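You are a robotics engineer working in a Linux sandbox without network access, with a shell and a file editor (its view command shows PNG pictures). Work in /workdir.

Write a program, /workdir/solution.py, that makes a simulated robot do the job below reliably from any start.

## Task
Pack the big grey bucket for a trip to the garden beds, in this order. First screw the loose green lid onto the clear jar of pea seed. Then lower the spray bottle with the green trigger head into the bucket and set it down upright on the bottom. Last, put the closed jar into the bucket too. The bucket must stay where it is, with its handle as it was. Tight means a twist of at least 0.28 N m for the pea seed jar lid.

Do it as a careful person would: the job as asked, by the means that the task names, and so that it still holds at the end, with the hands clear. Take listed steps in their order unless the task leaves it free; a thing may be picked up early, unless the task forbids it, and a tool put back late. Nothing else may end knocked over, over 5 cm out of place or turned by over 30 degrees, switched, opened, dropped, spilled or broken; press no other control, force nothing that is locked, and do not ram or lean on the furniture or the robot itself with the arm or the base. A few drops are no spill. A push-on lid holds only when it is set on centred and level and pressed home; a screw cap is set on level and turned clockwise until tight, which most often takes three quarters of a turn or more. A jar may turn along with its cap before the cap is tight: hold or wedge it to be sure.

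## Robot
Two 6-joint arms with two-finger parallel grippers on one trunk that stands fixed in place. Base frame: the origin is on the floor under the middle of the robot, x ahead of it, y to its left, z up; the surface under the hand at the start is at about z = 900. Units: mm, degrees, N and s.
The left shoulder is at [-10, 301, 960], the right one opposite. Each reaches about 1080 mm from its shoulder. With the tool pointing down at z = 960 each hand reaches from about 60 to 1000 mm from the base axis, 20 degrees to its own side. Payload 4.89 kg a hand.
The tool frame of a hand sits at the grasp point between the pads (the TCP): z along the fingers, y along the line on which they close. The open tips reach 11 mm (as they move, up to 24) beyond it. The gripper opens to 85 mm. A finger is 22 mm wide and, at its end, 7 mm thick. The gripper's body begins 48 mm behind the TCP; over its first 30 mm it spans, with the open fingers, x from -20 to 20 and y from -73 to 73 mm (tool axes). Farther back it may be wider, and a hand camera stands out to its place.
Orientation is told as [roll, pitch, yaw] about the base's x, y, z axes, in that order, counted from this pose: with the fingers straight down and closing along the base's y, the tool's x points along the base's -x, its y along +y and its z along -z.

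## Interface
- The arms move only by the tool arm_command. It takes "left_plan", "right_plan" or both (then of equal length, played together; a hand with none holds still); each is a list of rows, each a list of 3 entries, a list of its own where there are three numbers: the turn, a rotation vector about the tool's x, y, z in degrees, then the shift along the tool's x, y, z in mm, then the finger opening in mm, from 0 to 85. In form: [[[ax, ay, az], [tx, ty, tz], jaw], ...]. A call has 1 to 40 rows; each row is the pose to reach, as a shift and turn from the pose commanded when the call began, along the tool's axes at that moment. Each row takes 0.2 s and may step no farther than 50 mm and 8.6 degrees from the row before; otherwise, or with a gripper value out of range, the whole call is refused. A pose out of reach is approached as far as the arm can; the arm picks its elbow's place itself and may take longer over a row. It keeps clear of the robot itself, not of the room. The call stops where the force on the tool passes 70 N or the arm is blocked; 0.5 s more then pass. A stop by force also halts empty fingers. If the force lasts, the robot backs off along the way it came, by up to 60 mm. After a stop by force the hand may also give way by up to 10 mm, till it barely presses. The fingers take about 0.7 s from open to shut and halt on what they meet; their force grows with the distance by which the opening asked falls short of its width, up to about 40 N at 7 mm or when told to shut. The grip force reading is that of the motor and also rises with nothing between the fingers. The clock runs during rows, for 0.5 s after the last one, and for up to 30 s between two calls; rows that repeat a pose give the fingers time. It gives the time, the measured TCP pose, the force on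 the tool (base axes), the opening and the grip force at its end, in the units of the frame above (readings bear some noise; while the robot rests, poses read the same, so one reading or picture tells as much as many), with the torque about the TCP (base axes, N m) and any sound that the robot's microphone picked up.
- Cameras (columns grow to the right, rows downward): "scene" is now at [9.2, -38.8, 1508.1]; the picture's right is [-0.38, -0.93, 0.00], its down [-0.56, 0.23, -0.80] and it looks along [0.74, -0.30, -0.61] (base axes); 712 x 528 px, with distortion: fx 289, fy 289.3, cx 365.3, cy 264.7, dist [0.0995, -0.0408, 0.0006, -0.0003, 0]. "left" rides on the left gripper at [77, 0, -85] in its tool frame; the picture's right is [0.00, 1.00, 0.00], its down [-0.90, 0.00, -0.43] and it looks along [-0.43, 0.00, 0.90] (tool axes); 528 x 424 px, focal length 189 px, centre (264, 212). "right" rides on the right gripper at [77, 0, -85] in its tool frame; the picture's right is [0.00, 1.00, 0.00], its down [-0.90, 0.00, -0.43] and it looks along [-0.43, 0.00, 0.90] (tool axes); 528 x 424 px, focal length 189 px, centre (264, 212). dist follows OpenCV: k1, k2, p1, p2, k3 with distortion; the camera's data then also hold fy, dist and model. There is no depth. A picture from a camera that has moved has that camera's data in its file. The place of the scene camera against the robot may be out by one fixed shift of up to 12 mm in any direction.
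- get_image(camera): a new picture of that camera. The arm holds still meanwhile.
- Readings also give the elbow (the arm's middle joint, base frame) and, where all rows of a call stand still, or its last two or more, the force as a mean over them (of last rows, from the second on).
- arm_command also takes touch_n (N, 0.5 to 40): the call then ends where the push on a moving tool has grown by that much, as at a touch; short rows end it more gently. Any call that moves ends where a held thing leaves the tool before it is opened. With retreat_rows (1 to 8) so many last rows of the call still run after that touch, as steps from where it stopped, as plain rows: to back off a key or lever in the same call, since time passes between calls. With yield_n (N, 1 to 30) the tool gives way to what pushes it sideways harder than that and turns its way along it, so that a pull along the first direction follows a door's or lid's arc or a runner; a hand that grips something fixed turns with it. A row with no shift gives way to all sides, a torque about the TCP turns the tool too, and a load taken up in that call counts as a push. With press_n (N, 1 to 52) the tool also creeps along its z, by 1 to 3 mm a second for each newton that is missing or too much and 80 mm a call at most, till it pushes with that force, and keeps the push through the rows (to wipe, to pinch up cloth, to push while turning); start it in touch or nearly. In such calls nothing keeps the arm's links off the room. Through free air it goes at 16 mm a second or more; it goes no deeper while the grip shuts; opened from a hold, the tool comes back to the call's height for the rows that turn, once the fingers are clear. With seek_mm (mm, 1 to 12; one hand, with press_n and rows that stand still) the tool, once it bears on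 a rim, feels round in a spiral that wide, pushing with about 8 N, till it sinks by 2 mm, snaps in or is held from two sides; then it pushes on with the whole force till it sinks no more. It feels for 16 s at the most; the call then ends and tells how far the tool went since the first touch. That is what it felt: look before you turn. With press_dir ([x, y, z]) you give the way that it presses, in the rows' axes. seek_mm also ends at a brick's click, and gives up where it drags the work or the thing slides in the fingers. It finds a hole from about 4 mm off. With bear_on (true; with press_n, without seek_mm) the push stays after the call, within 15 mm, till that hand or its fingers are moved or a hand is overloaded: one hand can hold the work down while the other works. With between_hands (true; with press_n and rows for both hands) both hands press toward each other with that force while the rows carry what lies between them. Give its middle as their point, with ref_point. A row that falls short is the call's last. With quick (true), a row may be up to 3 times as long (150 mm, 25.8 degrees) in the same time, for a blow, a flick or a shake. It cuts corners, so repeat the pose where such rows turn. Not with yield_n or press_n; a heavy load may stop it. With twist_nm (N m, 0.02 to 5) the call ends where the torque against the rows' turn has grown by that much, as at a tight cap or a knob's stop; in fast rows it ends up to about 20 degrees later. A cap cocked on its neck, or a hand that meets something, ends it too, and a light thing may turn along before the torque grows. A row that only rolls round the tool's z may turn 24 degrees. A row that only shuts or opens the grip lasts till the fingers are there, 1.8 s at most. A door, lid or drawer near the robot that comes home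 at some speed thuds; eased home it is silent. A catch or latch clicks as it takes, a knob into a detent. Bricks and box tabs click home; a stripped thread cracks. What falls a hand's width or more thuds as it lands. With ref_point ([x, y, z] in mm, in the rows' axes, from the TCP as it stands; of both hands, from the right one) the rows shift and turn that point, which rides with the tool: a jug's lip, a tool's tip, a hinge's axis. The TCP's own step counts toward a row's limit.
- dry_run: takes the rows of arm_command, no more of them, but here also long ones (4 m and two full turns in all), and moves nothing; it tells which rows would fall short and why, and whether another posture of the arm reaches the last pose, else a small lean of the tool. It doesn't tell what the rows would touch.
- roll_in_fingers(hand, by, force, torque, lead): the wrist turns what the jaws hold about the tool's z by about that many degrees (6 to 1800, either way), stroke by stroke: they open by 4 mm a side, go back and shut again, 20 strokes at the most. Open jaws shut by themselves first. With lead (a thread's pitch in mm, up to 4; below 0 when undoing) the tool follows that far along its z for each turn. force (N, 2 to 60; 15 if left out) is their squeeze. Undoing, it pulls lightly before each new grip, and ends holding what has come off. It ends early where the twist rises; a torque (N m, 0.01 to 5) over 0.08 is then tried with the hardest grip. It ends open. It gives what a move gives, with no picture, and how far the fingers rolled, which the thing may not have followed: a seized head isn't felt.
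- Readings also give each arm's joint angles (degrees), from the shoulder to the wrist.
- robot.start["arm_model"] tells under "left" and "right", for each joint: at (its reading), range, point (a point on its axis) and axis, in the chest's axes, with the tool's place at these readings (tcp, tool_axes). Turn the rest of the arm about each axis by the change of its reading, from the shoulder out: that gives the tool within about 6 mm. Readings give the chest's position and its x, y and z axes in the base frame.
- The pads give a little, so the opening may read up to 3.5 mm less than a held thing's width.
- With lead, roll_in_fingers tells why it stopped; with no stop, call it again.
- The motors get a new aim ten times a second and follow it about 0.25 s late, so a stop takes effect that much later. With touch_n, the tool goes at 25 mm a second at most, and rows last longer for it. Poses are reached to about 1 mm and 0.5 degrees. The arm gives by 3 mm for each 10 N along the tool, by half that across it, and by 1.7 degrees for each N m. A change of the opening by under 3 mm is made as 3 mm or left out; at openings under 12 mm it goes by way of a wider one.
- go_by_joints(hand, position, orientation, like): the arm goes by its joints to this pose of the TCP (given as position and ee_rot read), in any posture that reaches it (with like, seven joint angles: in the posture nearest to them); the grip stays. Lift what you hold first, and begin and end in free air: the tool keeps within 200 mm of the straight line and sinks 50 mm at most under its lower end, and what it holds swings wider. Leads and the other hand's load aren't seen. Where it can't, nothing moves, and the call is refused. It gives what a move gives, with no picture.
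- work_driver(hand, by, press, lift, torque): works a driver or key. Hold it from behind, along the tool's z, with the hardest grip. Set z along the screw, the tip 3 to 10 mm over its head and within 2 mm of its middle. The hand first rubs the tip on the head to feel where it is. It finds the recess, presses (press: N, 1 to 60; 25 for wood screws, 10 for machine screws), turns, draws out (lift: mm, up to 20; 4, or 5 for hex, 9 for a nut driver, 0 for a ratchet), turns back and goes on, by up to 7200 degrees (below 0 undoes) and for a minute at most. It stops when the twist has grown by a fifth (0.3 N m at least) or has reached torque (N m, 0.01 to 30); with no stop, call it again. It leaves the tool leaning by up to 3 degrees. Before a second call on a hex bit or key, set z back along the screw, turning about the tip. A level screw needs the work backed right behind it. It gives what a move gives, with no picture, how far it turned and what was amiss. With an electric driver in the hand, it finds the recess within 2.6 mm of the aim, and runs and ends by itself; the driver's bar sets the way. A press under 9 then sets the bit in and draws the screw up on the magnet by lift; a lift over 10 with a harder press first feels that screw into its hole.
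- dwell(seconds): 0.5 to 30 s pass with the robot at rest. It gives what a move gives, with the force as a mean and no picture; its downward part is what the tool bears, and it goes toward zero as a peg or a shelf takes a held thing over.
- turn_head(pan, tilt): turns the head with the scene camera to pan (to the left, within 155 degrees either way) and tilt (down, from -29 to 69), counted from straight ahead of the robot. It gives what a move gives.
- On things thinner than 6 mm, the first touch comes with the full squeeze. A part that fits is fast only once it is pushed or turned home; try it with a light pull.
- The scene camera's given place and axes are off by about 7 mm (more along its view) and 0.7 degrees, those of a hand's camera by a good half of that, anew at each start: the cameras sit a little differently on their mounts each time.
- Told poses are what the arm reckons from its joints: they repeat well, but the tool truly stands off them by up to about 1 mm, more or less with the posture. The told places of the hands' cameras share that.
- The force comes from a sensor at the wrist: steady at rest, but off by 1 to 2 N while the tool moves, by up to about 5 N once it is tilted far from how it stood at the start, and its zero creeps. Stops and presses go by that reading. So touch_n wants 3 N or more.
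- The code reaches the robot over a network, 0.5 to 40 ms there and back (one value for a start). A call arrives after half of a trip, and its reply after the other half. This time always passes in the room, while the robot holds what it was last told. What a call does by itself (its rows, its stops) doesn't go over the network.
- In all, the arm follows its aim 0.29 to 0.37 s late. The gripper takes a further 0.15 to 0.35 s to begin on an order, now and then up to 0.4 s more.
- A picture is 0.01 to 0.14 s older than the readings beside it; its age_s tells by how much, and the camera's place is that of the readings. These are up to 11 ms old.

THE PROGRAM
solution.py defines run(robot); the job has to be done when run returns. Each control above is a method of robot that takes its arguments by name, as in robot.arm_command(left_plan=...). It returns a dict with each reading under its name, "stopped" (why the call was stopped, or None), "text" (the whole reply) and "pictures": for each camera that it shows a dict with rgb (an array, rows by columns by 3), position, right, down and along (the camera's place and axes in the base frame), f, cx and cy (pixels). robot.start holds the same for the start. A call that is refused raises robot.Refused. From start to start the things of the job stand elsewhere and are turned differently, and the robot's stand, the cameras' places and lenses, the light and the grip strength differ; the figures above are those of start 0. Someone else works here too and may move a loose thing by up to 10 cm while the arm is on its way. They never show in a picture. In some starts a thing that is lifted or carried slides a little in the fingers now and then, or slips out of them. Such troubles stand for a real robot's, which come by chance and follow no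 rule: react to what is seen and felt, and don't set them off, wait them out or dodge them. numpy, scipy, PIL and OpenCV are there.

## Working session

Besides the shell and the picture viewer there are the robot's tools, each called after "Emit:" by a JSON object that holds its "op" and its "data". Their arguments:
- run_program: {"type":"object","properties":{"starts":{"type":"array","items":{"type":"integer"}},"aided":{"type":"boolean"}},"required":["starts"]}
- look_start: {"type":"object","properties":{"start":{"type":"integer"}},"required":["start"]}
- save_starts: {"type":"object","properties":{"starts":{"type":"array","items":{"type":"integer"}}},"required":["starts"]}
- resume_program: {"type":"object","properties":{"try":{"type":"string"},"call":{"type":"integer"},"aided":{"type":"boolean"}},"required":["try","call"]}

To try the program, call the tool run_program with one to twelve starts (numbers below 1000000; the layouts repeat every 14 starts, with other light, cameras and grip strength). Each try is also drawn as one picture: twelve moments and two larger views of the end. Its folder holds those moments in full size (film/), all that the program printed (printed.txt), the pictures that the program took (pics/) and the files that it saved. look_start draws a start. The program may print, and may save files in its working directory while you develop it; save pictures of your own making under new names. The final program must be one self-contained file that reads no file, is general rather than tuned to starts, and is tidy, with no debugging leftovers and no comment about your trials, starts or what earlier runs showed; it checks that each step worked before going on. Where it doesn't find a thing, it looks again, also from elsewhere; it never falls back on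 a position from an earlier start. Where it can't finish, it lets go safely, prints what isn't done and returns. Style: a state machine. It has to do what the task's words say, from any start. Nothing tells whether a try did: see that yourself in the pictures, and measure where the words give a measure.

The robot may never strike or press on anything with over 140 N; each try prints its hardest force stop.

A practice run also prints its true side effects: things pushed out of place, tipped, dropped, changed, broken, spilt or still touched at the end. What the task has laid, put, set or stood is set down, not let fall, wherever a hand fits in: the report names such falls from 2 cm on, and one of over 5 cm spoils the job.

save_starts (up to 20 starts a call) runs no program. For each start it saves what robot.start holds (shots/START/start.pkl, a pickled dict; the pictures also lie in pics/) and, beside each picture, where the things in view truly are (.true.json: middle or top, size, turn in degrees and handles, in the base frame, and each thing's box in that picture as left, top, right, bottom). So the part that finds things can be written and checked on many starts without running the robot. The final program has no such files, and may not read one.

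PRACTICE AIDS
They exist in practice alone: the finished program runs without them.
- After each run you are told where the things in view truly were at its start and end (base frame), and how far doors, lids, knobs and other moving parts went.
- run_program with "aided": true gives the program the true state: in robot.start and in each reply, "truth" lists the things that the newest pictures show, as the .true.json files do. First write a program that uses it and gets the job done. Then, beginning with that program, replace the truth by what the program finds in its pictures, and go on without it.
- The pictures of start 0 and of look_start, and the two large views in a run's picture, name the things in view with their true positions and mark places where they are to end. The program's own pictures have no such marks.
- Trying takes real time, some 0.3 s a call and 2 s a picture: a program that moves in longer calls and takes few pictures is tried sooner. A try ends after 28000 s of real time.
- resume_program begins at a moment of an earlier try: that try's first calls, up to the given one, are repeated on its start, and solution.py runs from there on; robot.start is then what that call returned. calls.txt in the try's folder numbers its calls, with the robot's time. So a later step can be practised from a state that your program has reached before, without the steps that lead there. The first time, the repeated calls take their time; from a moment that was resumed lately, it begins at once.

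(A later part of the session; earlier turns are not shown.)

Emit:
{"op": "run_program", "data": {"starts": [212,213,214,215,216,217,218,219,220,221,222,223], "aided": false}}

```text
start 212: the program ran to its end; ended at 437 s after 192 calls; force stops 0; side effects: none; picture: runs/044_start212/film.png
truly, at the start (base frame, mm): pea seed jar middle [637.0, 13.0, 951.0], turned -99.0 degrees; plant mister middle [617.0, -273.0, 1012.0], turned 100.0 degrees; bucket middle [850.0, -191.0, 1032.0], turned -90.0 degrees; plant mister trigger middle [622.0, -304.0, 1078.0], turned to -0.0 degrees (shut 0.0, open 20.0); bucket handle middle [717.0, -191.0, 1138.0], turned to 93.0 degrees (shut 93.0, open -93.0)
truly, at the end (base frame, mm): pea seed jar middle [821.0, -152.0, 955.0], turned 1.0 degrees; plant mister middle [866.0, -235.0, 1016.0], turned 161.0 degrees; bucket middle [850.0, -191.0, 1032.0], turned -90.0 degrees
truly, parts that move: plant mister trigger turns from 0 (shut) to 20 (open) degrees: -0 at the start, -0 to -0 on the way, -0 at the end; bucket handle turns from 93 (shut) to -93 (open) degrees: 93 at the start, 93 to 93 on the way, 93 at the end
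pack_bottle: the bottle slid in the fingers as it was lifted
pack_jar: the right arm was stopped: stopped in row 6 (right hand): the held thing left the tool; the commanded pose is now the measured one
Done: the lid is tight, and the bottle and the jar stand in the bucket.

start 213: the program ran to its end; ended at 367 s after 151 calls; force stops 0; side effects: none; picture: runs/044_start213/film.png
truly, at the start (base frame, mm): pea seed jar middle [530.0, -154.0, 951.0], turned -130.0 degrees; plant mister middle [683.0, -319.0, 1012.0], turned -76.0 degrees; bucket middle [768.0, -79.0, 1032.0], turned 14.0 degrees
truly, at the end (base frame, mm): pea seed jar middle [731.0, -117.0, 955.0], turned 48.0 degrees; plant mister middle [784.0, -32.0, 1016.0], turned -157.0 degrees; bucket middle [768.0, -79.0, 1032.0], turned 14.0 degrees
truly, parts that move: plant mister trigger turns from 0 (shut) to 20 (open) degrees: -0 at the start, -0 to -0 on the way, -0 at the end; bucket handle turns from 93 (shut) to -93 (open) degrees: 93 at the start, 93 to 93 on the way, 93 at the end
Done: the lid is tight, and the bottle and the jar stand in the bucket.

start 214: the program ran to its end; ended at 346 s after 142 calls; force stops 0; side effects: none; picture: runs/044_start214/film.png
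truly, at the start (base frame, mm): pea seed jar middle [400.0, -33.0, 951.0], turned -38.0 degrees; plant mister middle [760.0, -568.0, 1012.0], turned -74.0 degrees; bucket middle [779.0, -114.0, 1032.0], turned 166.0 degrees
truly, at the end (base frame, mm): pea seed jar middle [752.0, -160.0, 955.0], turned 132.0 degrees; plant mister middle [786.0, -67.0, 1016.0], turned -148.0 degrees; bucket middle [779.0, -114.0, 1032.0], turned 166.0 degrees
truly, parts that move: plant mister trigger turns from 0 (shut) to 20 (open) degrees: -0 at the start, -0 to -0 on the way, -0 at the end; bucket handle turns from 93 (shut) to -93 (open) degrees: 93 at the start, 93 to 93 on the way, 93 at the end; wand valve turns from 0 (shut) to 90 (open) degrees: -0 at the start, -0 to -0 on the way, -0 at the end
Done: the lid is tight, and the bottle and the jar stand in the bucket.

start 215: the program ran to its end; ended at 479 s after 209 calls; force stops 0; side effects: none; picture: runs/044_start215/film.png
truly, at the start (base frame, mm): pea seed jar middle [557.0, 127.0, 951.0], turned -76.0 degrees; plant mister middle [517.0, -338.0, 1012.0], turned -111.0 degrees; bucket middle [774.0, 2.0, 1032.0], turned 0.0 degrees; plant mister trigger middle [528.0, -308.0, 1078.0], turned to -0.0 degrees (shut 0.0, open 20.0)
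truly, at the end (base frame, mm): pea seed jar middle [753.0, -48.0, 955.0], turned 128.0 degrees; plant mister middle [770.0, 47.0, 1016.0], turned -138.0 degrees; bucket middle [774.0, 2.0, 1032.0], turned 0.0 degrees
truly, parts that move: plant mister trigger turns from 0 (shut) to 20 (open) degrees: -0 at the start, -0 to -0 on the way, -0 at the end; bucket handle turns from 93 (shut) to -93 (open) degrees: 93 at the start, 93 to 93 on the way, 93 at the end
pack_bottle: the bottle slid in the fingers as it was lifted
pack_bottle: the bottle slid in the fingers as it was lifted
Done: the lid is tight, and the bottle and the jar stand in the bucket.

start 216: the program ran to its end; ended at 318 s after 135 calls; force stops 0; side effects: none; picture: runs/044_start216/film.png
truly, at the start (base frame, mm): pea seed jar middle [488.0, 49.0, 951.0], turned 6.0 degrees; plant mister middle [502.0, -278.0, 1012.0], turned 50.0 degrees; bucket middle [763.0, 18.0, 1032.0], turned 38.0 degrees; plant mister trigger middle [482.0, -302.0, 1078.0], turned to -0.0 degrees (shut 0.0, open 20.0)
truly, at the end (base frame, mm): pea seed jar middle [722.0, 48.0, 955.0], turned 117.0 degrees; plant mister middle [784.0, -27.0, 1016.0], turned 167.0 degrees; bucket middle [763.0, 18.0, 1032.0], turned 38.0 degrees
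truly, parts that move: plant mister trigger turns from 0 (shut) to 20 (open) degrees: -0 at the start, -0 to -0 on the way, -0 at the end; bucket handle turns from 93 (shut) to -93 (open) degrees: 93 at the start, 93 to 93 on the way, 93 at the end
Done: the lid is tight, and the bottle and the jar stand in the bucket.

start 217: the program ran to its end; ended at 350 s after 141 calls; force stops 0; side effects: none; picture: runs/044_start217/film.png
truly, at the start (base frame, mm): pea seed jar middle [540.0, -66.0, 951.0], turned 50.0 degrees; plant mister middle [737.0, -463.0, 1012.0], turned -23.0 degrees; bucket middle [782.0, -72.0, 1032.0], turned -94.0 degrees; bucket handle middle [650.0, -62.0, 1138.0], turned to 93.0 degrees (shut 93.0, open -93.0)
truly, at the end (base frame, mm): pea seed jar middle [732.0, -72.0, 955.0], turned -69.0 degrees; plant mister middle [828.0, -90.0, 1016.0], turned -151.0 degrees; bucket middle [782.0, -72.0, 1032.0], turned -94.0 degrees
truly, parts that move: bucket handle turns from 93 (shut) to -93 (open) degrees: 93 at the start, 93 to 93 on the way, 93 at the end; plant mister trigger turns from 0 (shut) to 20 (open) degrees: -0 at the start, -0 to -0 on the way, -0 at the end
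Done: the lid is tight, and the bottle and the jar stand in the bucket.

start 218: the program ran to its end; ended at 332 s after 137 calls; force stops 0; side effects: none; picture: runs/044_start218/film.png
truly, at the start (base frame, mm): pea seed jar middle [388.0, -61.0, 951.0], turned 116.0 degrees; plant mister middle [659.0, -403.0, 1012.0], turned -132.0 degrees; bucket middle [841.0, -50.0, 1032.0], turned -90.0 degrees; bucket handle middle [708.0, -50.0, 1138.0], turned to 93.0 degrees (shut 93.0, open -93.0)
truly, at the end (base frame, mm): pea seed jar middle [838.0, -113.0, 956.0], turned -66.0 degrees; plant mister middle [845.0, -3.0, 1016.0], turned -145.0 degrees; bucket middle [841.0, -50.0, 1032.0], turned -90.0 degrees
truly, parts that move: bucket handle turns from 93 (shut) to -93 (open) degrees: 93 at the start, 93 to 93 on the way, 93 at the end; plant mister trigger turns from 0 (shut) to 20 (open) degrees: -0 at the start, -0 to -0 on the way, -0 at the end
Done: the lid is tight, and the bottle and the jar stand in the bucket.

start 219: the program ran to its end; ended at 396 s after 172 calls; force stops 0; side effects: none; picture: runs/044_start219/film.png
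truly, at the start (base frame, mm): pea seed jar middle [522.0, -118.0, 951.0], turned 119.0 degrees; plant mister middle [866.0, -533.0, 1012.0], turned 122.0 degrees; bucket middle [774.0, -88.0, 1032.0], turned 91.0 degrees
truly, at the end (base frame, mm): pea seed jar middle [720.0, -82.0, 955.0], turned -119.0 degrees; plant mister middle [817.0, -73.0, 1016.0], turned 146.0 degrees; bucket middle [774.0, -88.0, 1032.0], turned 91.0 degrees
truly, parts that move: bucket handle turns from 93 (shut) to -93 (open) degrees: 93 at the start, 93 to 93 on the way, 93 at the end; plant mister trigger turns from 0 (shut) to 20 (open) degrees: -0 at the start, -0 to -0 on the way, -0 at the end; wand valve turns from 0 (shut) to 90 (open) degrees: -0 at the start, -0 to -0 on the way, -0 at the end
take_lid: the left arm was stopped: stopped in row 5 (left hand): the held thing left the tool; the commanded pose is now the measured one
Done: the lid is tight, and the bottle and the jar stand in the bucket.

start 220: the program ran to its end; ended at 353 s after 142 calls; force stops 0; side effects: none; picture: runs/044_start220/film.png
truly, at the start (base frame, mm): pea seed jar middle [452.0, -11.0, 951.0], turned 100.0 degrees; plant mister middle [514.0, -344.0, 1012.0], turned -146.0 degrees; bucket middle [739.0, 56.0, 1032.0], turned -83.0 degrees; bucket handle middle [607.0, 40.0, 1138.0], turned to 93.0 degrees (shut 93.0, open -93.0); plant mister trigger middle [540.0, -327.0, 1078.0], turned to -0.0 degrees (shut 0.0, open 20.0)
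truly, at the end (base frame, mm): pea seed jar middle [715.0, 13.0, 955.0], turned -82.0 degrees; plant mister middle [746.0, 113.0, 1016.0], turned -136.0 degrees; bucket middle [739.0, 56.0, 1032.0], turned -83.0 degrees
truly, parts that move: bucket handle turns from 93 (shut) to -93 (open) degrees: 93 at the start, 93 to 93 on the way, 93 at the end; plant mister trigger turns from 0 (shut) to 20 (open) degrees: -0 at the start, -0 to -0 on the way, -0 at the end
Done: the lid is tight, and the bottle and the jar stand in the bucket.

start 221: the program ran to its end; ended at 362 s after 146 calls; force stops 0; side effects: none; picture: runs/044_start221/film.png
truly, at the start (base frame, mm): pea seed jar middle [434.0, -73.0, 951.0], turned 4.0 degrees; plant mister middle [771.0, -430.0, 1012.0], turned -101.0 degrees; bucket middle [679.0, -87.0, 1032.0], turned 63.0 degrees
truly, at the end (base frame, mm): pea seed jar middle [632.0, -114.0, 955.0], turned -172.0 degrees; plant mister middle [727.0, -82.0, 1016.0], turned -126.0 degrees; bucket middle [679.0, -87.0, 1032.0], turned 63.0 degrees
truly, parts that move: bucket handle turns from 93 (shut) to -93 (open) degrees: 93 at the start, 93 to 93 on the way, 93 at the end; plant mister trigger turns from 0 (shut) to 20 (open) degrees: -0 at the start, -0 to -0 on the way, -0 at the end
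Done: the lid is tight, and the bottle and the jar stand in the bucket.

start 222: the program ran to its end; ended at 348 s after 140 calls; force stops 0; side effects: none; picture: runs/044_start222/film.png
truly, at the start (base frame, mm): pea seed jar middle [551.0, -90.0, 951.0], turned -134.0 degrees; plant mister middle [621.0, -497.0, 1012.0], turned -1.0 degrees; bucket middle [808.0, -42.0, 1032.0], turned 22.0 degrees
truly, at the end (base frame, mm): pea seed jar middle [756.0, -59.0, 955.0], turned 43.0 degrees; plant mister middle [852.0, -53.0, 1016.0], turned -140.0 degrees; bucket middle [808.0, -42.0, 1032.0], turned 21.0 degrees
truly, parts that move: plant mister trigger turns from 0 (shut) to 20 (open) degrees: -0 at the start, -0 to -0 on the way, -0 at the end; bucket handle turns from 93 (shut) to -93 (open) degrees: 93 at the start, 93 to 93 on the way, 93 at the end
Done: the lid is tight, and the bottle and the jar stand in the bucket.

start 223: the program ran to its end; ended at 331 s after 139 calls; force stops 0; side effects: none; picture: runs/044_start223/film.png
truly, at the start (base frame, mm): pea seed jar middle [484.0, 15.0, 951.0], turned 112.0 degrees; plant mister middle [604.0, -396.0, 1012.0], turned -129.0 degrees; bucket middle [778.0, 45.0, 1032.0], turned 173.0 degrees
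truly, at the end (base frame, mm): pea seed jar middle [725.0, 25.0, 955.0], turned -78.0 degrees; plant mister middle [824.0, 33.0, 1016.0], turned -141.0 degrees; bucket middle [778.0, 45.0, 1032.0], turned 173.0 degrees
truly, parts that move: plant mister trigger turns from 0 (shut) to 20 (open) degrees: -0 at the start, -0 to -0 on the way, -0 at the end; bucket handle turns from 93 (shut) to -93 (open) degrees: 93 at the start, 93 to 93 on the way, 93 at the end
Done: the lid is tight, and the bottle and the jar stand in the bucket.
```

```bash
cd /workdir; python3 - <<'E'
import glob,cv2,numpy as np
ims=[]
for s in range(212,224):
    f=sorted(glob.glob(f'runs/044_start{s}/pics/*right.png'))[-1]
    im=cv2.imread(f)[70:370,114:414].copy(); cv2.putText(im,str(s),(5,20),0,0.7,(0,255,255),2); ims.append(im)
cv2.imwrite('/tmp/ends044.png',np.vstack([np.hstack(ims[i:i+4]) for i in (0,4,8)]))
E
ls runs/044_start218/pics | tail -12
```

```text
145_right.json
145_right.png
149_right.json
149_right.png
150_scene.json
150_scene.png
155_right.json
155_right.png
162_right.json
162_right.png
168_right.json
168_right.png
```

View /tmp/ends044.png

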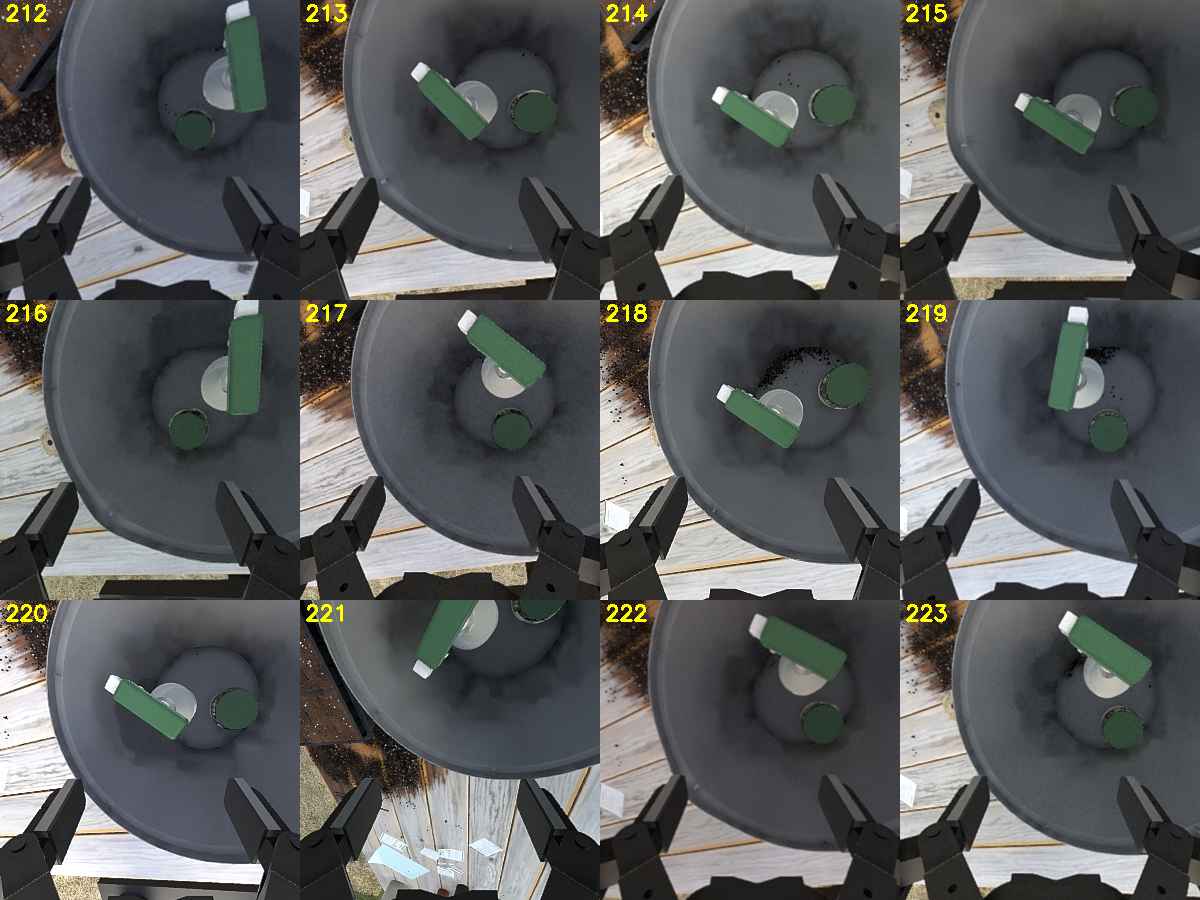

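View /workdir/runs/044_start218/film.png

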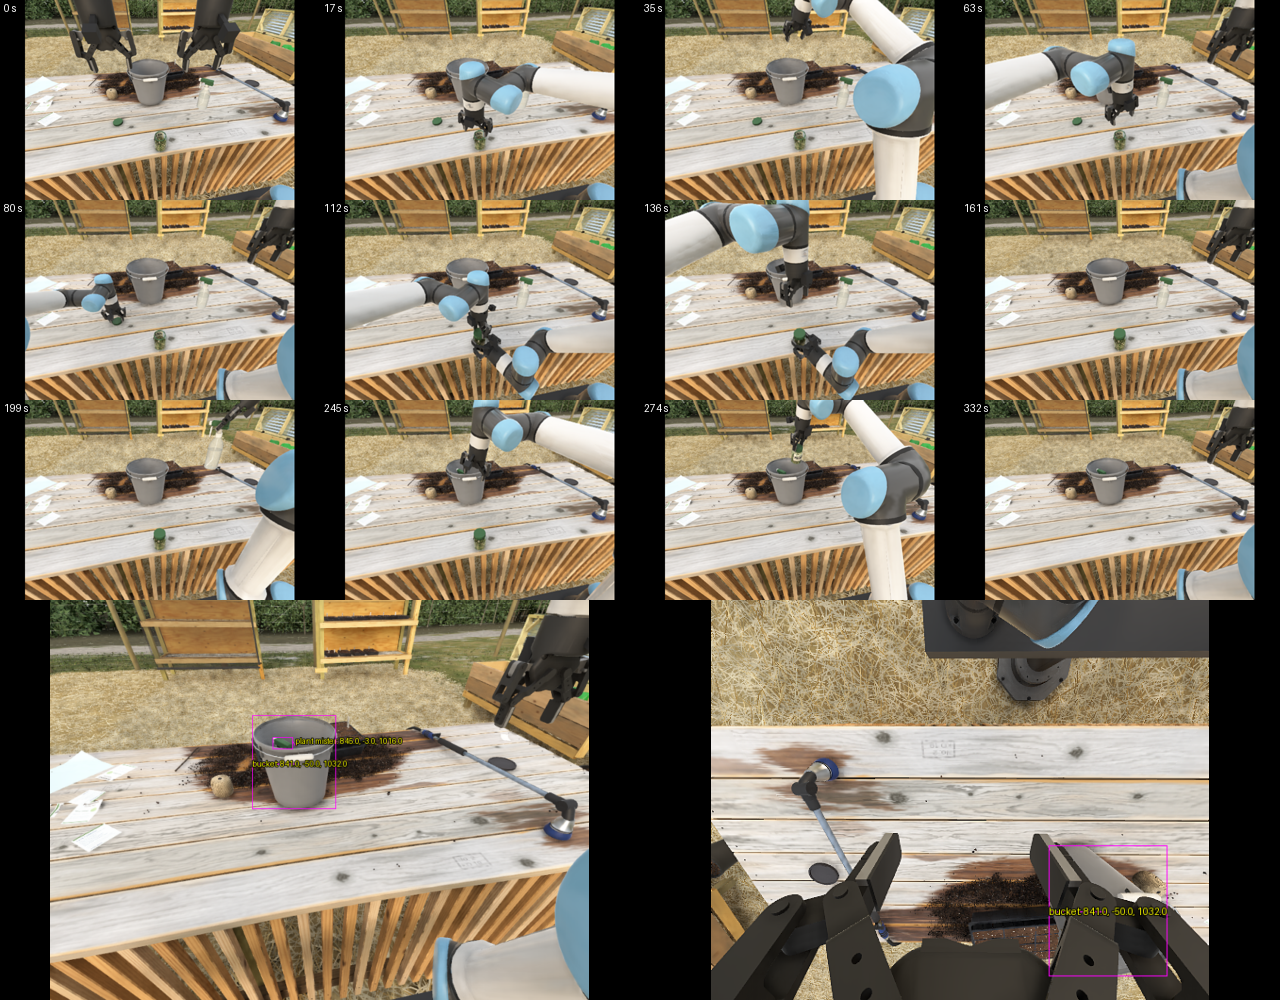

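Emit:
{"op": "run_program", "data": {"starts": [224,225,226,227,228,229,230,231,232,233,234,235], "aided": false}}

```text
start 224: the program ran to its end; ended at 320 s after 137 calls; force stops 0; side effects: none; picture: runs/045_start224/film.png
truly, at the start (base frame, mm): pea seed jar middle [421.0, -9.0, 951.0], turned -154.0 degrees; plant mister middle [838.0, -470.0, 1012.0], turned -44.0 degrees; bucket middle [801.0, -117.0, 1032.0], turned -8.0 degrees
truly, at the end (base frame, mm): pea seed jar middle [814.0, -69.0, 955.0], turned -107.0 degrees; plant mister middle [753.0, -136.0, 1016.0], turned -31.0 degrees; bucket middle [801.0, -117.0, 1032.0], turned -8.0 degrees
truly, parts that move: bucket handle turns from 93 (shut) to -93 (open) degrees: 93 at the start, 93 to 93 on the way, 93 at the end; plant mister trigger turns from 0 (shut) to 20 (open) degrees: -0 at the start, -0 to -0 on the way, -0 at the end
Done: the lid is tight, and the bottle and the jar stand in the bucket.

start 225: the program ran to its end; ended at 348 s after 139 calls; force stops 0; side effects: none; picture: runs/045_start225/film.png
truly, at the start (base frame, mm): pea seed jar middle [413.0, -43.0, 951.0], turned -114.0 degrees; plant mister middle [567.0, -329.0, 1012.0], turned 77.0 degrees; bucket middle [834.0, 75.0, 1032.0], turned -1.0 degrees; plant mister trigger middle [560.0, -360.0, 1078.0], turned to -0.0 degrees (shut 0.0, open 20.0)
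truly, at the end (base frame, mm): pea seed jar middle [795.0, 40.0, 955.0], turned 139.0 degrees; plant mister middle [865.0, 119.0, 1016.0], turned -150.0 degrees; bucket middle [834.0, 75.0, 1032.0], turned -1.0 degrees
truly, parts that move: plant mister trigger turns from 0 (shut) to 20 (open) degrees: -0 at the start, -0 to -0 on the way, -0 at the end; bucket handle turns from 93 (shut) to -93 (open) degrees: 93 at the start, 93 to 93 on the way, 93 at the end
Done: the lid is tight, and the bottle and the jar stand in the bucket.

start 226: the program ran to its end; ended at 346 s after 146 calls; force stops 0; side effects: none; picture: runs/045_start226/film.png
truly, at the start (base frame, mm): pea seed jar middle [637.0, 13.0, 951.0], turned -99.0 degrees; plant mister middle [617.0, -273.0, 1012.0], turned 100.0 degrees; bucket middle [850.0, -191.0, 1032.0], turned -90.0 degrees; plant mister trigger middle [622.0, -304.0, 1078.0], turned to -0.0 degrees (shut 0.0, open 20.0); bucket handle middle [717.0, -191.0, 1138.0], turned to 93.0 degrees (shut 93.0, open -93.0)
truly, at the end (base frame, mm): pea seed jar middle [813.0, -159.0, 955.0], turned 15.0 degrees; plant mister middle [868.0, -239.0, 1016.0], turned 163.0 degrees; bucket middle [850.0, -191.0, 1032.0], turned -90.0 degrees
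truly, parts that move: plant mister trigger turns from 0 (shut) to 20 (open) degrees: -0 at the start, -0 to -0 on the way, -0 at the end; bucket handle turns from 93 (shut) to -93 (open) degrees: 93 at the start, 93 to 93 on the way, 93 at the end
Done: the lid is tight, and the bottle and the jar stand in the bucket.

start 227: the program ran to its end; ended at 369 s after 150 calls; force stops 0; side effects: none; picture: runs/045_start227/film.png
truly, at the start (base frame, mm): pea seed jar middle [530.0, -154.0, 951.0], turned -130.0 degrees; plant mister middle [684.0, -319.0, 1012.0], turned -76.0 degrees; bucket middle [768.0, -79.0, 1032.0], turned 14.0 degrees
truly, at the end (base frame, mm): pea seed jar middle [731.0, -117.0, 955.0], turned 49.0 degrees; plant mister middle [784.0, -33.0, 1016.0], turned -157.0 degrees; bucket middle [768.0, -79.0, 1032.0], turned 14.0 degrees
truly, parts that move: plant mister trigger turns from 0 (shut) to 20 (open) degrees: -0 at the start, -0 to -0 on the way, -0 at the end; bucket handle turns from 93 (shut) to -93 (open) degrees: 93 at the start, 93 to 93 on the way, 93 at the end
Done: the lid is tight, and the bottle and the jar stand in the bucket.

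start 228: the program ran to its end; ended at 340 s after 143 calls; force stops 0; side effects: none; picture: runs/045_start228/film.png
truly, at the start (base frame, mm): pea seed jar middle [400.0, -33.0, 951.0], turned -38.0 degrees; plant mister middle [760.0, -568.0, 1012.0], turned -74.0 degrees; bucket middle [779.0, -114.0, 1032.0], turned 166.0 degrees
truly, at the end (base frame, mm): pea seed jar middle [741.0, -154.0, 955.0], turned 123.0 degrees; plant mister middle [790.0, -71.0, 1016.0], turned -159.0 degrees; bucket middle [779.0, -114.0, 1032.0], turned 166.0 degrees
truly, parts that move: plant mister trigger turns from 0 (shut) to 20 (open) degrees: -0 at the start, -0 to -0 on the way, -0 at the end; bucket handle turns from 93 (shut) to -93 (open) degrees: 93 at the start, 93 to 93 on the way, 93 at the end; wand valve turns from 0 (shut) to 90 (open) degrees: -0 at the start, -0 to -0 on the way, -0 at the end
Done: the lid is tight, and the bottle and the jar stand in the bucket.

start 229: the program ran to its end; ended at 359 s after 146 calls; force stops 0; side effects: none; picture: runs/045_start229/film.png
truly, at the start (base frame, mm): pea seed jar middle [557.0, 127.0, 951.0], turned -76.0 degrees; plant mister middle [517.0, -338.0, 1012.0], turned -111.0 degrees; bucket middle [774.0, 2.0, 1032.0], turned 0.0 degrees; plant mister trigger middle [528.0, -308.0, 1078.0], turned to -0.0 degrees (shut 0.0, open 20.0)
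truly, at the end (base frame, mm): pea seed jar middle [760.0, -50.0, 955.0], turned 138.0 degrees; plant mister middle [763.0, 46.0, 1016.0], turned -131.0 degrees; bucket middle [774.0, 2.0, 1032.0], turned 0.0 degrees
truly, parts that move: plant mister trigger turns from 0 (shut) to 20 (open) degrees: -0 at the start, -0 to -0 on the way, -0 at the end; bucket handle turns from 93 (shut) to -93 (open) degrees: 93 at the start, 93 to 93 on the way, 93 at the end
Done: the lid is tight, and the bottle and the jar stand in the bucket.

start 230: the program ran to its end; ended at 323 s after 137 calls; force stops 0; side effects: none; picture: runs/045_start230/film.png
truly, at the start (base frame, mm): pea seed jar middle [488.0, 49.0, 951.0], turned 6.0 degrees; plant mister middle [502.0, -278.0, 1012.0], turned 50.0 degrees; bucket middle [763.0, 18.0, 1032.0], turned 38.0 degrees; plant mister trigger middle [482.0, -302.0, 1078.0], turned to -0.0 degrees (shut 0.0, open 20.0)
truly, at the end (base frame, mm): pea seed jar middle [722.0, 49.0, 955.0], turned 115.0 degrees; plant mister middle [780.0, -28.0, 1016.0], turned 166.0 degrees; bucket middle [763.0, 18.0, 1032.0], turned 38.0 degrees
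truly, parts that move: plant mister trigger turns from 0 (shut) to 20 (open) degrees: -0 at the start, -0 to -0 on the way, -0 at the end; bucket handle turns from 93 (shut) to -93 (open) degrees: 93 at the start, 93 to 93 on the way, 93 at the end
Done: the lid is tight, and the bottle and the jar stand in the bucket.

start 231: the program ran to its end; ended at 357 s after 145 calls; force stops 0; side effects: none; picture: runs/045_start231/film.png
truly, at the start (base frame, mm): pea seed jar middle [540.0, -66.0, 951.0], turned 50.0 degrees; plant mister middle [737.0, -463.0, 1012.0], turned -23.0 degrees; bucket middle [782.0, -72.0, 1032.0], turned -94.0 degrees; bucket handle middle [650.0, -63.0, 1138.0], turned to 93.0 degrees (shut 93.0, open -93.0)
truly, at the end (base frame, mm): pea seed jar middle [765.0, -123.0, 955.0], turned -113.0 degrees; plant mister middle [775.0, -31.0, 1016.0], turned -143.0 degrees; bucket middle [782.0, -72.0, 1032.0], turned -94.0 degrees
truly, parts that move: bucket handle turns from 93 (shut) to -93 (open) degrees: 93 at the start, 93 to 93 on the way, 93 at the end; plant mister trigger turns from 0 (shut) to 20 (open) degrees: -0 at the start, -0 to -0 on the way, -0 at the end
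Done: the lid is tight, and the bottle and the jar stand in the bucket.

start 232: the program ran to its end; ended at 345 s after 137 calls; force stops 0; side effects: none; picture: runs/045_start232/film.png
truly, at the start (base frame, mm): pea seed jar middle [388.0, -61.0, 951.0], turned 116.0 degrees; plant mister middle [659.0, -403.0, 1012.0], turned -132.0 degrees; bucket middle [841.0, -50.0, 1032.0], turned -90.0 degrees; bucket handle middle [708.0, -50.0, 1138.0], turned to 93.0 degrees (shut 93.0, open -93.0)
truly, at the end (base frame, mm): pea seed jar middle [818.0, -98.0, 955.0], turned -67.0 degrees; plant mister middle [844.0, -5.0, 1016.0], turned -144.0 degrees; bucket middle [841.0, -50.0, 1032.0], turned -90.0 degrees
truly, parts that move: bucket handle turns from 93 (shut) to -93 (open) degrees: 93 at the start, 93 to 93 on the way, 93 at the end; plant mister trigger turns from 0 (shut) to 20 (open) degrees: -0 at the start, -0 to -0 on the way, -0 at the end
Done: the lid is tight, and the bottle and the jar stand in the bucket.

start 233: the program ran to its end; ended at 331 s after 140 calls; force stops 0; side effects: none; picture: runs/045_start233/film.png
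truly, at the start (base frame, mm): pea seed jar middle [522.0, -118.0, 951.0], turned 119.0 degrees; plant mister middle [866.0, -533.0, 1012.0], turned 122.0 degrees; bucket middle [774.0, -88.0, 1032.0], turned 91.0 degrees
truly, at the end (base frame, mm): pea seed jar middle [749.0, -44.0, 955.0], turned -142.0 degrees; plant mister middle [777.0, -136.0, 1016.0], turned 145.0 degrees; bucket middle [774.0, -88.0, 1032.0], turned 91.0 degrees
truly, parts that move: bucket handle turns from 93 (shut) to -93 (open) degrees: 93 at the start, 93 to 93 on the way, 93 at the end; plant mister trigger turns from 0 (shut) to 20 (open) degrees: -0 at the start, -0 to -0 on the way, -0 at the end; wand valve turns from 0 (shut) to 90 (open) degrees: -0 at the start, -0 to -0 on the way, -0 at the end
Done: the lid is tight, and the bottle and the jar stand in the bucket.

start 234: the program ran to its end; ended at 516 s after 223 calls; force stops 0; side effects: none; picture: runs/045_start234/film.png
truly, at the start (base frame, mm): pea seed jar middle [452.0, -11.0, 951.0], turned 100.0 degrees; plant mister middle [514.0, -344.0, 1012.0], turned -146.0 degrees; bucket middle [739.0, 56.0, 1032.0], turned -83.0 degrees; bucket handle middle [607.0, 40.0, 1138.0], turned to 93.0 degrees (shut 93.0, open -93.0); plant mister trigger middle [540.0, -327.0, 1078.0], turned to -0.0 degrees (shut 0.0, open 20.0)
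truly, at the end (base frame, mm): pea seed jar middle [691.0, 34.0, 955.0], turned -88.0 degrees; plant mister middle [787.0, 48.0, 1016.0], turned -136.0 degrees; bucket middle [739.0, 56.0, 1032.0], turned -83.0 degrees
truly, parts that move: bucket handle turns from 93 (shut) to -93 (open) degrees: 93 at the start, 93 to 93 on the way, 93 at the end; plant mister trigger turns from 0 (shut) to 20 (open) degrees: -0 at the start, -0 to -0 on the way, -0 at the end
pack_bottle: the right arm was stopped: stopped in row 9 (right hand): the held thing left the tool; the commanded pose is now the measured one
stand_bottle: the right arm was stopped: stopped in row 8 (right hand): the held thing left the tool; the commanded pose is now the measured one
Done: the lid is tight, and the bottle and the jar stand in the bucket.

start 235: the program ran to its end; ended at 358 s after 148 calls; force stops 0; side effects: none; picture: runs/045_start235/film.png
truly, at the start (base frame, mm): pea seed jar middle [434.0, -73.0, 951.0], turned 4.0 degrees; plant mister middle [771.0, -430.0, 1012.0], turned -101.0 degrees; bucket middle [679.0, -87.0, 1032.0], turned 63.0 degrees
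truly, at the end (base frame, mm): pea seed jar middle [633.0, -105.0, 955.0], turned 178.0 degrees; plant mister middle [738.0, -89.0, 1016.0], turned -142.0 degrees; bucket middle [679.0, -87.0, 1032.0], turned 63.0 degrees
truly, parts that move: bucket handle turns from 93 (shut) to -93 (open) degrees: 93 at the start, 93 to 93 on the way, 93 at the end; plant mister trigger turns from 0 (shut) to 20 (open) degrees: -0 at the start, -0 to -0 on the way, -0 at the end
Done: the lid is tight, and the bottle and the jar stand in the bucket.
```

View /workdir/runs/045_start234/film.png

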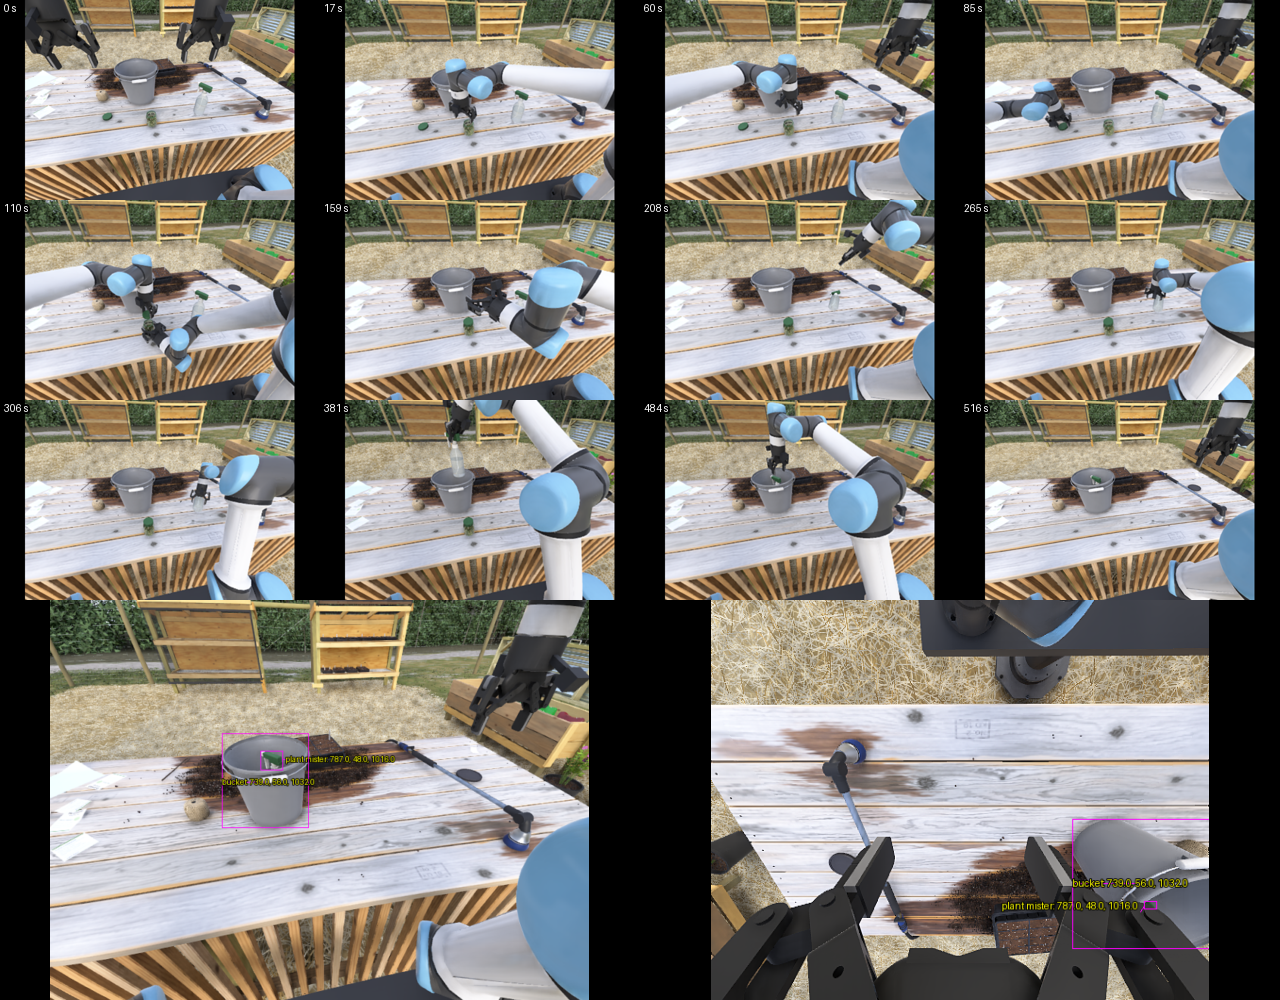

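```bash
cd /workdir; for r in 039_start206 045_start234 044_start220; do echo $r; ls runs/$r/pics | grep png | tr '\n' ' '; echo; done; sed -n 95,135p runs/045_start234/calls.txt | tr '\n' ';'; echo; sed -n 95,135p runs/039_start206/calls.txt | tr '\n' ';'; echo; grep -l -E "pack_bottle: .*(left the tool|slipped out)" runs/*/log.txt runs/*/printed.txt 2>/dev/null | while read f; do s=$(echo $f | sed -E 's/.*start([0-9]+).*/\1/'); echo "$f layout $((s%14)): $(grep -m1 -E 'pack_bottle: .*(left the tool|slipped out)' $f | cut -c1-110)"; done
```

```text
039_start206
000_left.png 000_right.png 000_scene.png 005_scene.png 006_scene.png 008_right.png 011_right.png 014_right.png 018_right.png 022_right.png 024_right.png 028_left.png 031_left.png 035_left.png 038_left.png 043_left.png 047_left.png 052_left.png 056_right.png 062_left.png 066_left.png 068_left.png 093_scene.png 095_right.png 099_right.png 101_right.png 103_right.png 108_right.png 113_right.png 122_scene.png 124_scene.png 126_scene.png 128_left.png 130_left.png 134_right.png 136_right.png 138_right.png 144_right.png 152_scene.png 154_scene.png 156_scene.png 157_scene.png 160_right.png 163_right.png 165_right.png 168_right.png 170_right.png 172_right.png 178_scene.png 180_scene.png 182_scene.png 184_left.png 186_left.png 189_right.png 191_right.png 194_right.png 199_right.png 207_scene.png 209_scene.png 211_scene.png 213_left.png 215_left.png 218_right.png 220_right.png 222_right.png 228_right.png 236_scene.png 238_scene.png 240_scene.png 242_left.png 244_left.png 247_right.png 249_right.png 251_right.png 257_right.png 264_scene.png 266_scene.png 268_scene.png 270_left.png 272_left.png 275_right.png 277_right.png 279_right.png 285_right.png 292_scene.png 294_scene.png 295_scene.png 298_right.png 301_right.png 303_right.png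 305_right.png 307_right.png 309_right.png 315_scene.png 317_scene.png 319_scene.png 321_left.png 323_left.png 326_right.png 328_right.png 330_right.png 336_right.png 343_scene.png 345_scene.png 347_scene.png 349_left.png 351_left.png 354_right.png 356_right.png 358_right.png 364_right.png 371_scene.png 373_scene.png 375_scene.png 377_left.png 379_left.png 382_right.png 384_right.png 386_right.png 391_right.png 399_scene.png 401_scene.png 403_scene.png 405_left.png 407_left.png 410_right.png 412_right.png 414_right.png 419_right.png 
045_start234
000_left.png 000_right.png 000_scene.png 005_scene.png 006_scene.png 008_right.png 011_right.png 015_right.png 018_right.png 022_right.png 024_right.png 028_left.png 031_left.png 035_left.png 038_left.png 043_left.png 047_left.png 052_left.png 056_right.png 062_left.png 066_left.png 068_left.png 095_scene.png 097_right.png 101_right.png 103_right.png 105_right.png 110_right.png 114_right.png 124_scene.png 125_scene.png 127_right.png 130_right.png 134_right.png 136_right.png 140_right.png 144_right.png 153_scene.png 154_scene.png 156_right.png 159_right.png 163_right.png 165_right.png 168_right.png 173_right.png 175_right.png 177_right.png 186_scene.png 188_right.png 191_right.png 193_right.png 195_right.png 199_right.png 203_right.png 205_right.png 207_right.png 210_right.png 211_scene.png 215_right.png 222_right.png 227_right.png 230_right.png 234_right.png 236_right.png 240_right.png 242_right.png 243_scene.png 247_right.png 254_right.png 258_right.png 
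044_start220
000_left.png 000_right.png 000_scene.png 005_scene.png 006_scene.png 008_right.png 012_right.png 016_right.png 019_right.png 023_right.png 025_right.png 029_left.png 032_left.png 036_left.png 039_left.png 044_left.png 048_left.png 053_left.png 057_right.png 063_left.png 067_left.png 069_left.png 094_scene.png 096_right.png 100_right.png 102_right.png 104_right.png 109_right.png 113_right.png 116_right.png 118_right.png 120_right.png 122_right.png 123_scene.png 128_right.png 135_right.png 139_right.png 142_right.png 146_right.png 149_right.png 152_right.png 153_scene.png 158_right.png 165_right.png 169_right.png 
95 219.5 s arm_command;96 222.4 s arm_command;97 223.4 s turn_head;98 223.5 s get_image;99 224.4 s get_image;100 228.8 s arm_command;101 228.8 s get_image;102 230.9 s arm_command;103 233.8 s arm_command;104 233.8 s get_image;105 237.7 s arm_command;106 239.3 s arm_command;107 239.4 s get_image;108 243.8 s arm_command;109 243.8 s get_image;110 250.4 s arm_command;111 251.7 s arm_command;112 251.8 s get_image;113 255.4 s arm_command;114 257.1 s arm_command;115 258.8 s arm_command;116 258.9 s get_image;117 261.4 s arm_command;118 262.6 s arm_command;119 264.7 s arm_command;120 267.3 s arm_command;121 268.6 s arm_command;122 271.9 s arm_command;123 272.9 s turn_head;124 272.9 s get_image;125 274.1 s get_image;126 278.6 s arm_command;127 278.6 s get_image;128 280.6 s arm_command;129 283.5 s arm_command;130 283.6 s get_image;131 287.7 s arm_command;132 289.4 s arm_command;133 289.4 s get_image;134 293.8 s arm_command;135 293.9 s get_image;
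95 218.6 s turn_head;96 218.6 s get_image;97 220.2 s turn_head;98 220.3 s get_image;99 222.1 s turn_head;100 222.1 s get_image;101 225.2 s arm_command;102 225.2 s get_image;103 227.7 s arm_command;104 227.7 s get_image;105 231.2 s arm_command;106 233.9 s arm_command;107 233.9 s get_image;108 236.5 s arm_command;109 236.5 s get_image;110 239.0 s arm_command;111 239.0 s get_image;112 242.8 s arm_command;113 249.3 s arm_command;114 252.2 s arm_command;115 254.3 s arm_command;116 254.3 s get_image;117 255.6 s arm_command;118 257.0 s arm_command;119 259.2 s arm_command;120 265.5 s arm_command;121 268.4 s arm_command;122 269.7 s turn_head;123 269.8 s get_image;124 271.4 s turn_head;125 271.4 s get_image;126 273.3 s turn_head;127 273.3 s get_image;128 273.6 s get_image;129 277.7 s arm_command;130 279.0 s arm_command;131 279.0 s get_image;132 280.9 s arm_command;133 283.9 s arm_command;134 283.9 s get_image;135 287.1 s arm_command;
runs/017_start61/log.txt layout 5: pack_bottle: the right arm was stopped: stopped in row 5 (right hand): the held thing left the tool; the comma
runs/020_start69/log.txt layout 13: pack_bottle: the right arm was stopped: stopped in row 6 (right hand): the held thing left the tool; the comma
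runs/021_start78/log.txt layout 8: pack_bottle: the right arm was stopped: stopped in row 6 (right hand): the held thing left the tool; the comma
runs/024_start100/log.txt layout 2: pack_bottle: the right arm was stopped: stopped in row 6 (right hand): the held thing left the tool; the comma
runs/025_start107/log.txt layout 9: pack_bottle: the right arm was stopped: stopped in row 7 (right hand): the held thing left the tool; the comma
runs/026_start119/log.txt layout 7: pack_bottle: the right arm was stopped: stopped in row 7 (right hand): the held thing left the tool; the comma
runs/042_start23/log.txt layout 9: pack_bottle: the right arm was stopped: stopped in row 5 (right hand): the held thing left the tool; the comma
runs/039_start206/printed.txt layout 10: pack_bottle: the right arm was stopped: stopped in row 8 (right hand): the held thing left the tool; the comma
runs/045_start234/printed.txt layout 10: pack_bottle: the right arm was stopped: stopped in row 9 (right hand): the held thing left the tool; the comma
```

```bash
cd /workdir; python3 - <<'E'
import glob,cv2,numpy as np
fs=['039_start206/pics/113_right','045_start234/pics/114_right','044_start220/pics/113_right']
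top=[]
for f in fs:
    im=cv2.imread(f'runs/{f}.png')[104:424,64:464].copy(); cv2.putText(im,f[9:12],(5,20),0,0.7,(0,255,255),2); top.append(im)
cv2.imwrite('/tmp/grips.png',np.hstack(top))
ims=[]
for s in range(224,236):
    f=sorted(glob.glob(f'runs/045_start{s}/pics/*right.png'))[-1]
    im=cv2.imread(f)[20:320,114:414].copy(); cv2.putText(im,str(s),(5,20),0,0.7,(0,255,255),2); ims.append(im)
cv2.imwrite('/tmp/ends045.png',np.vstack([np.hstack(ims[i:i+4]) for i in (0,4,8)]))
E
cmp solution.py dev/final_v44.py && echo "solution.py is the tried file"
```

```text
solution.py is the tried file
```

View /tmp/grips.png

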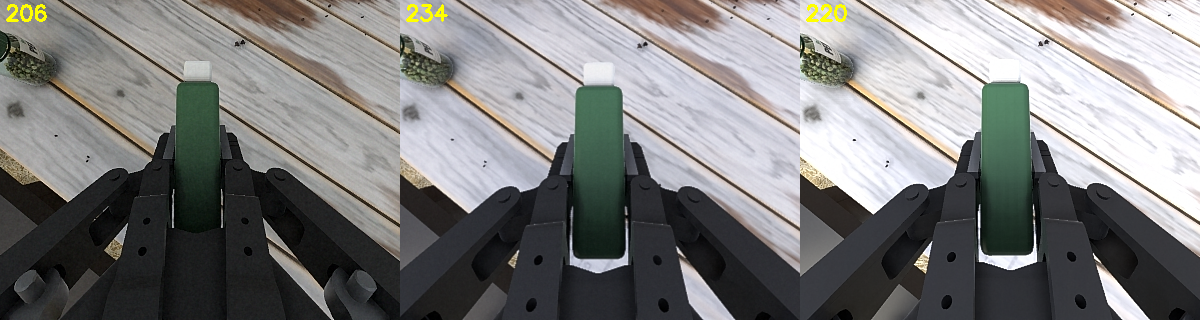

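View /tmp/ends045.png

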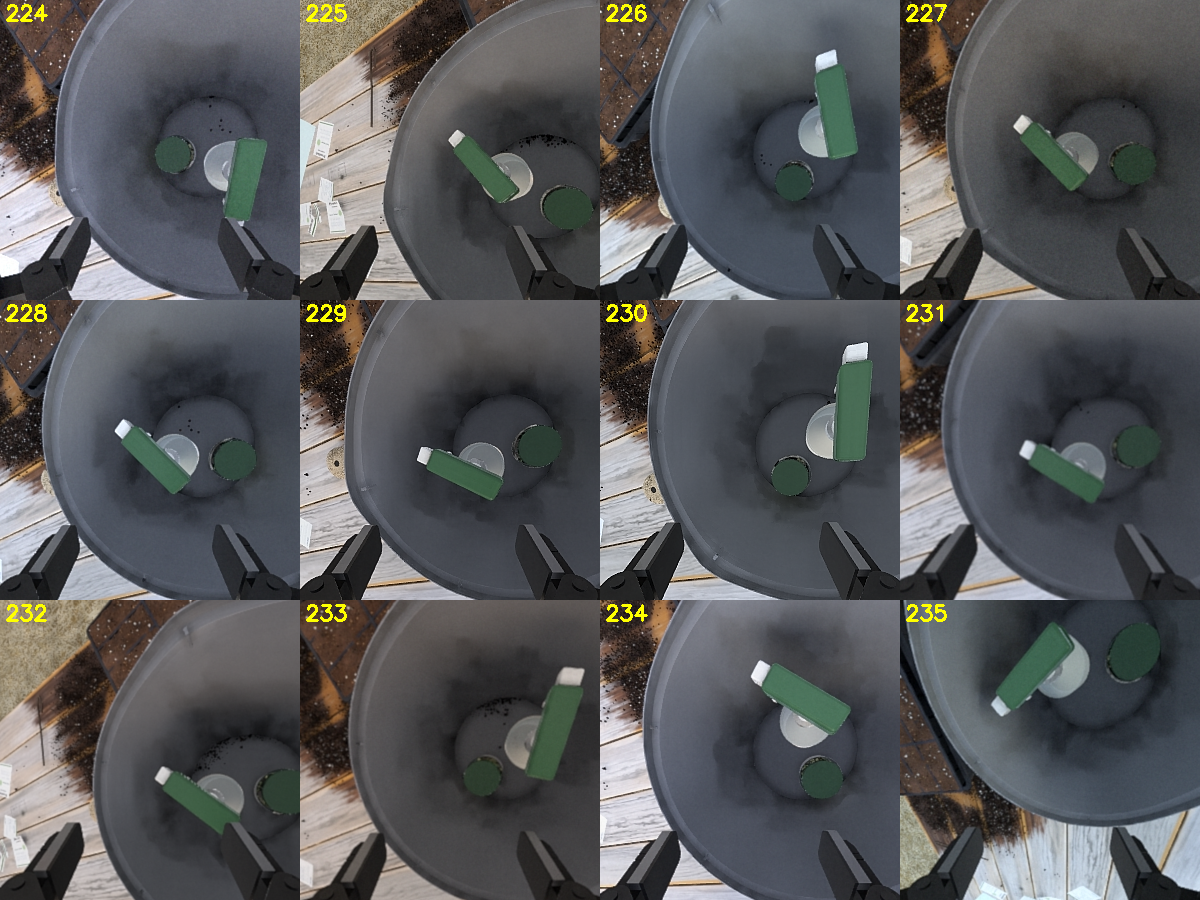

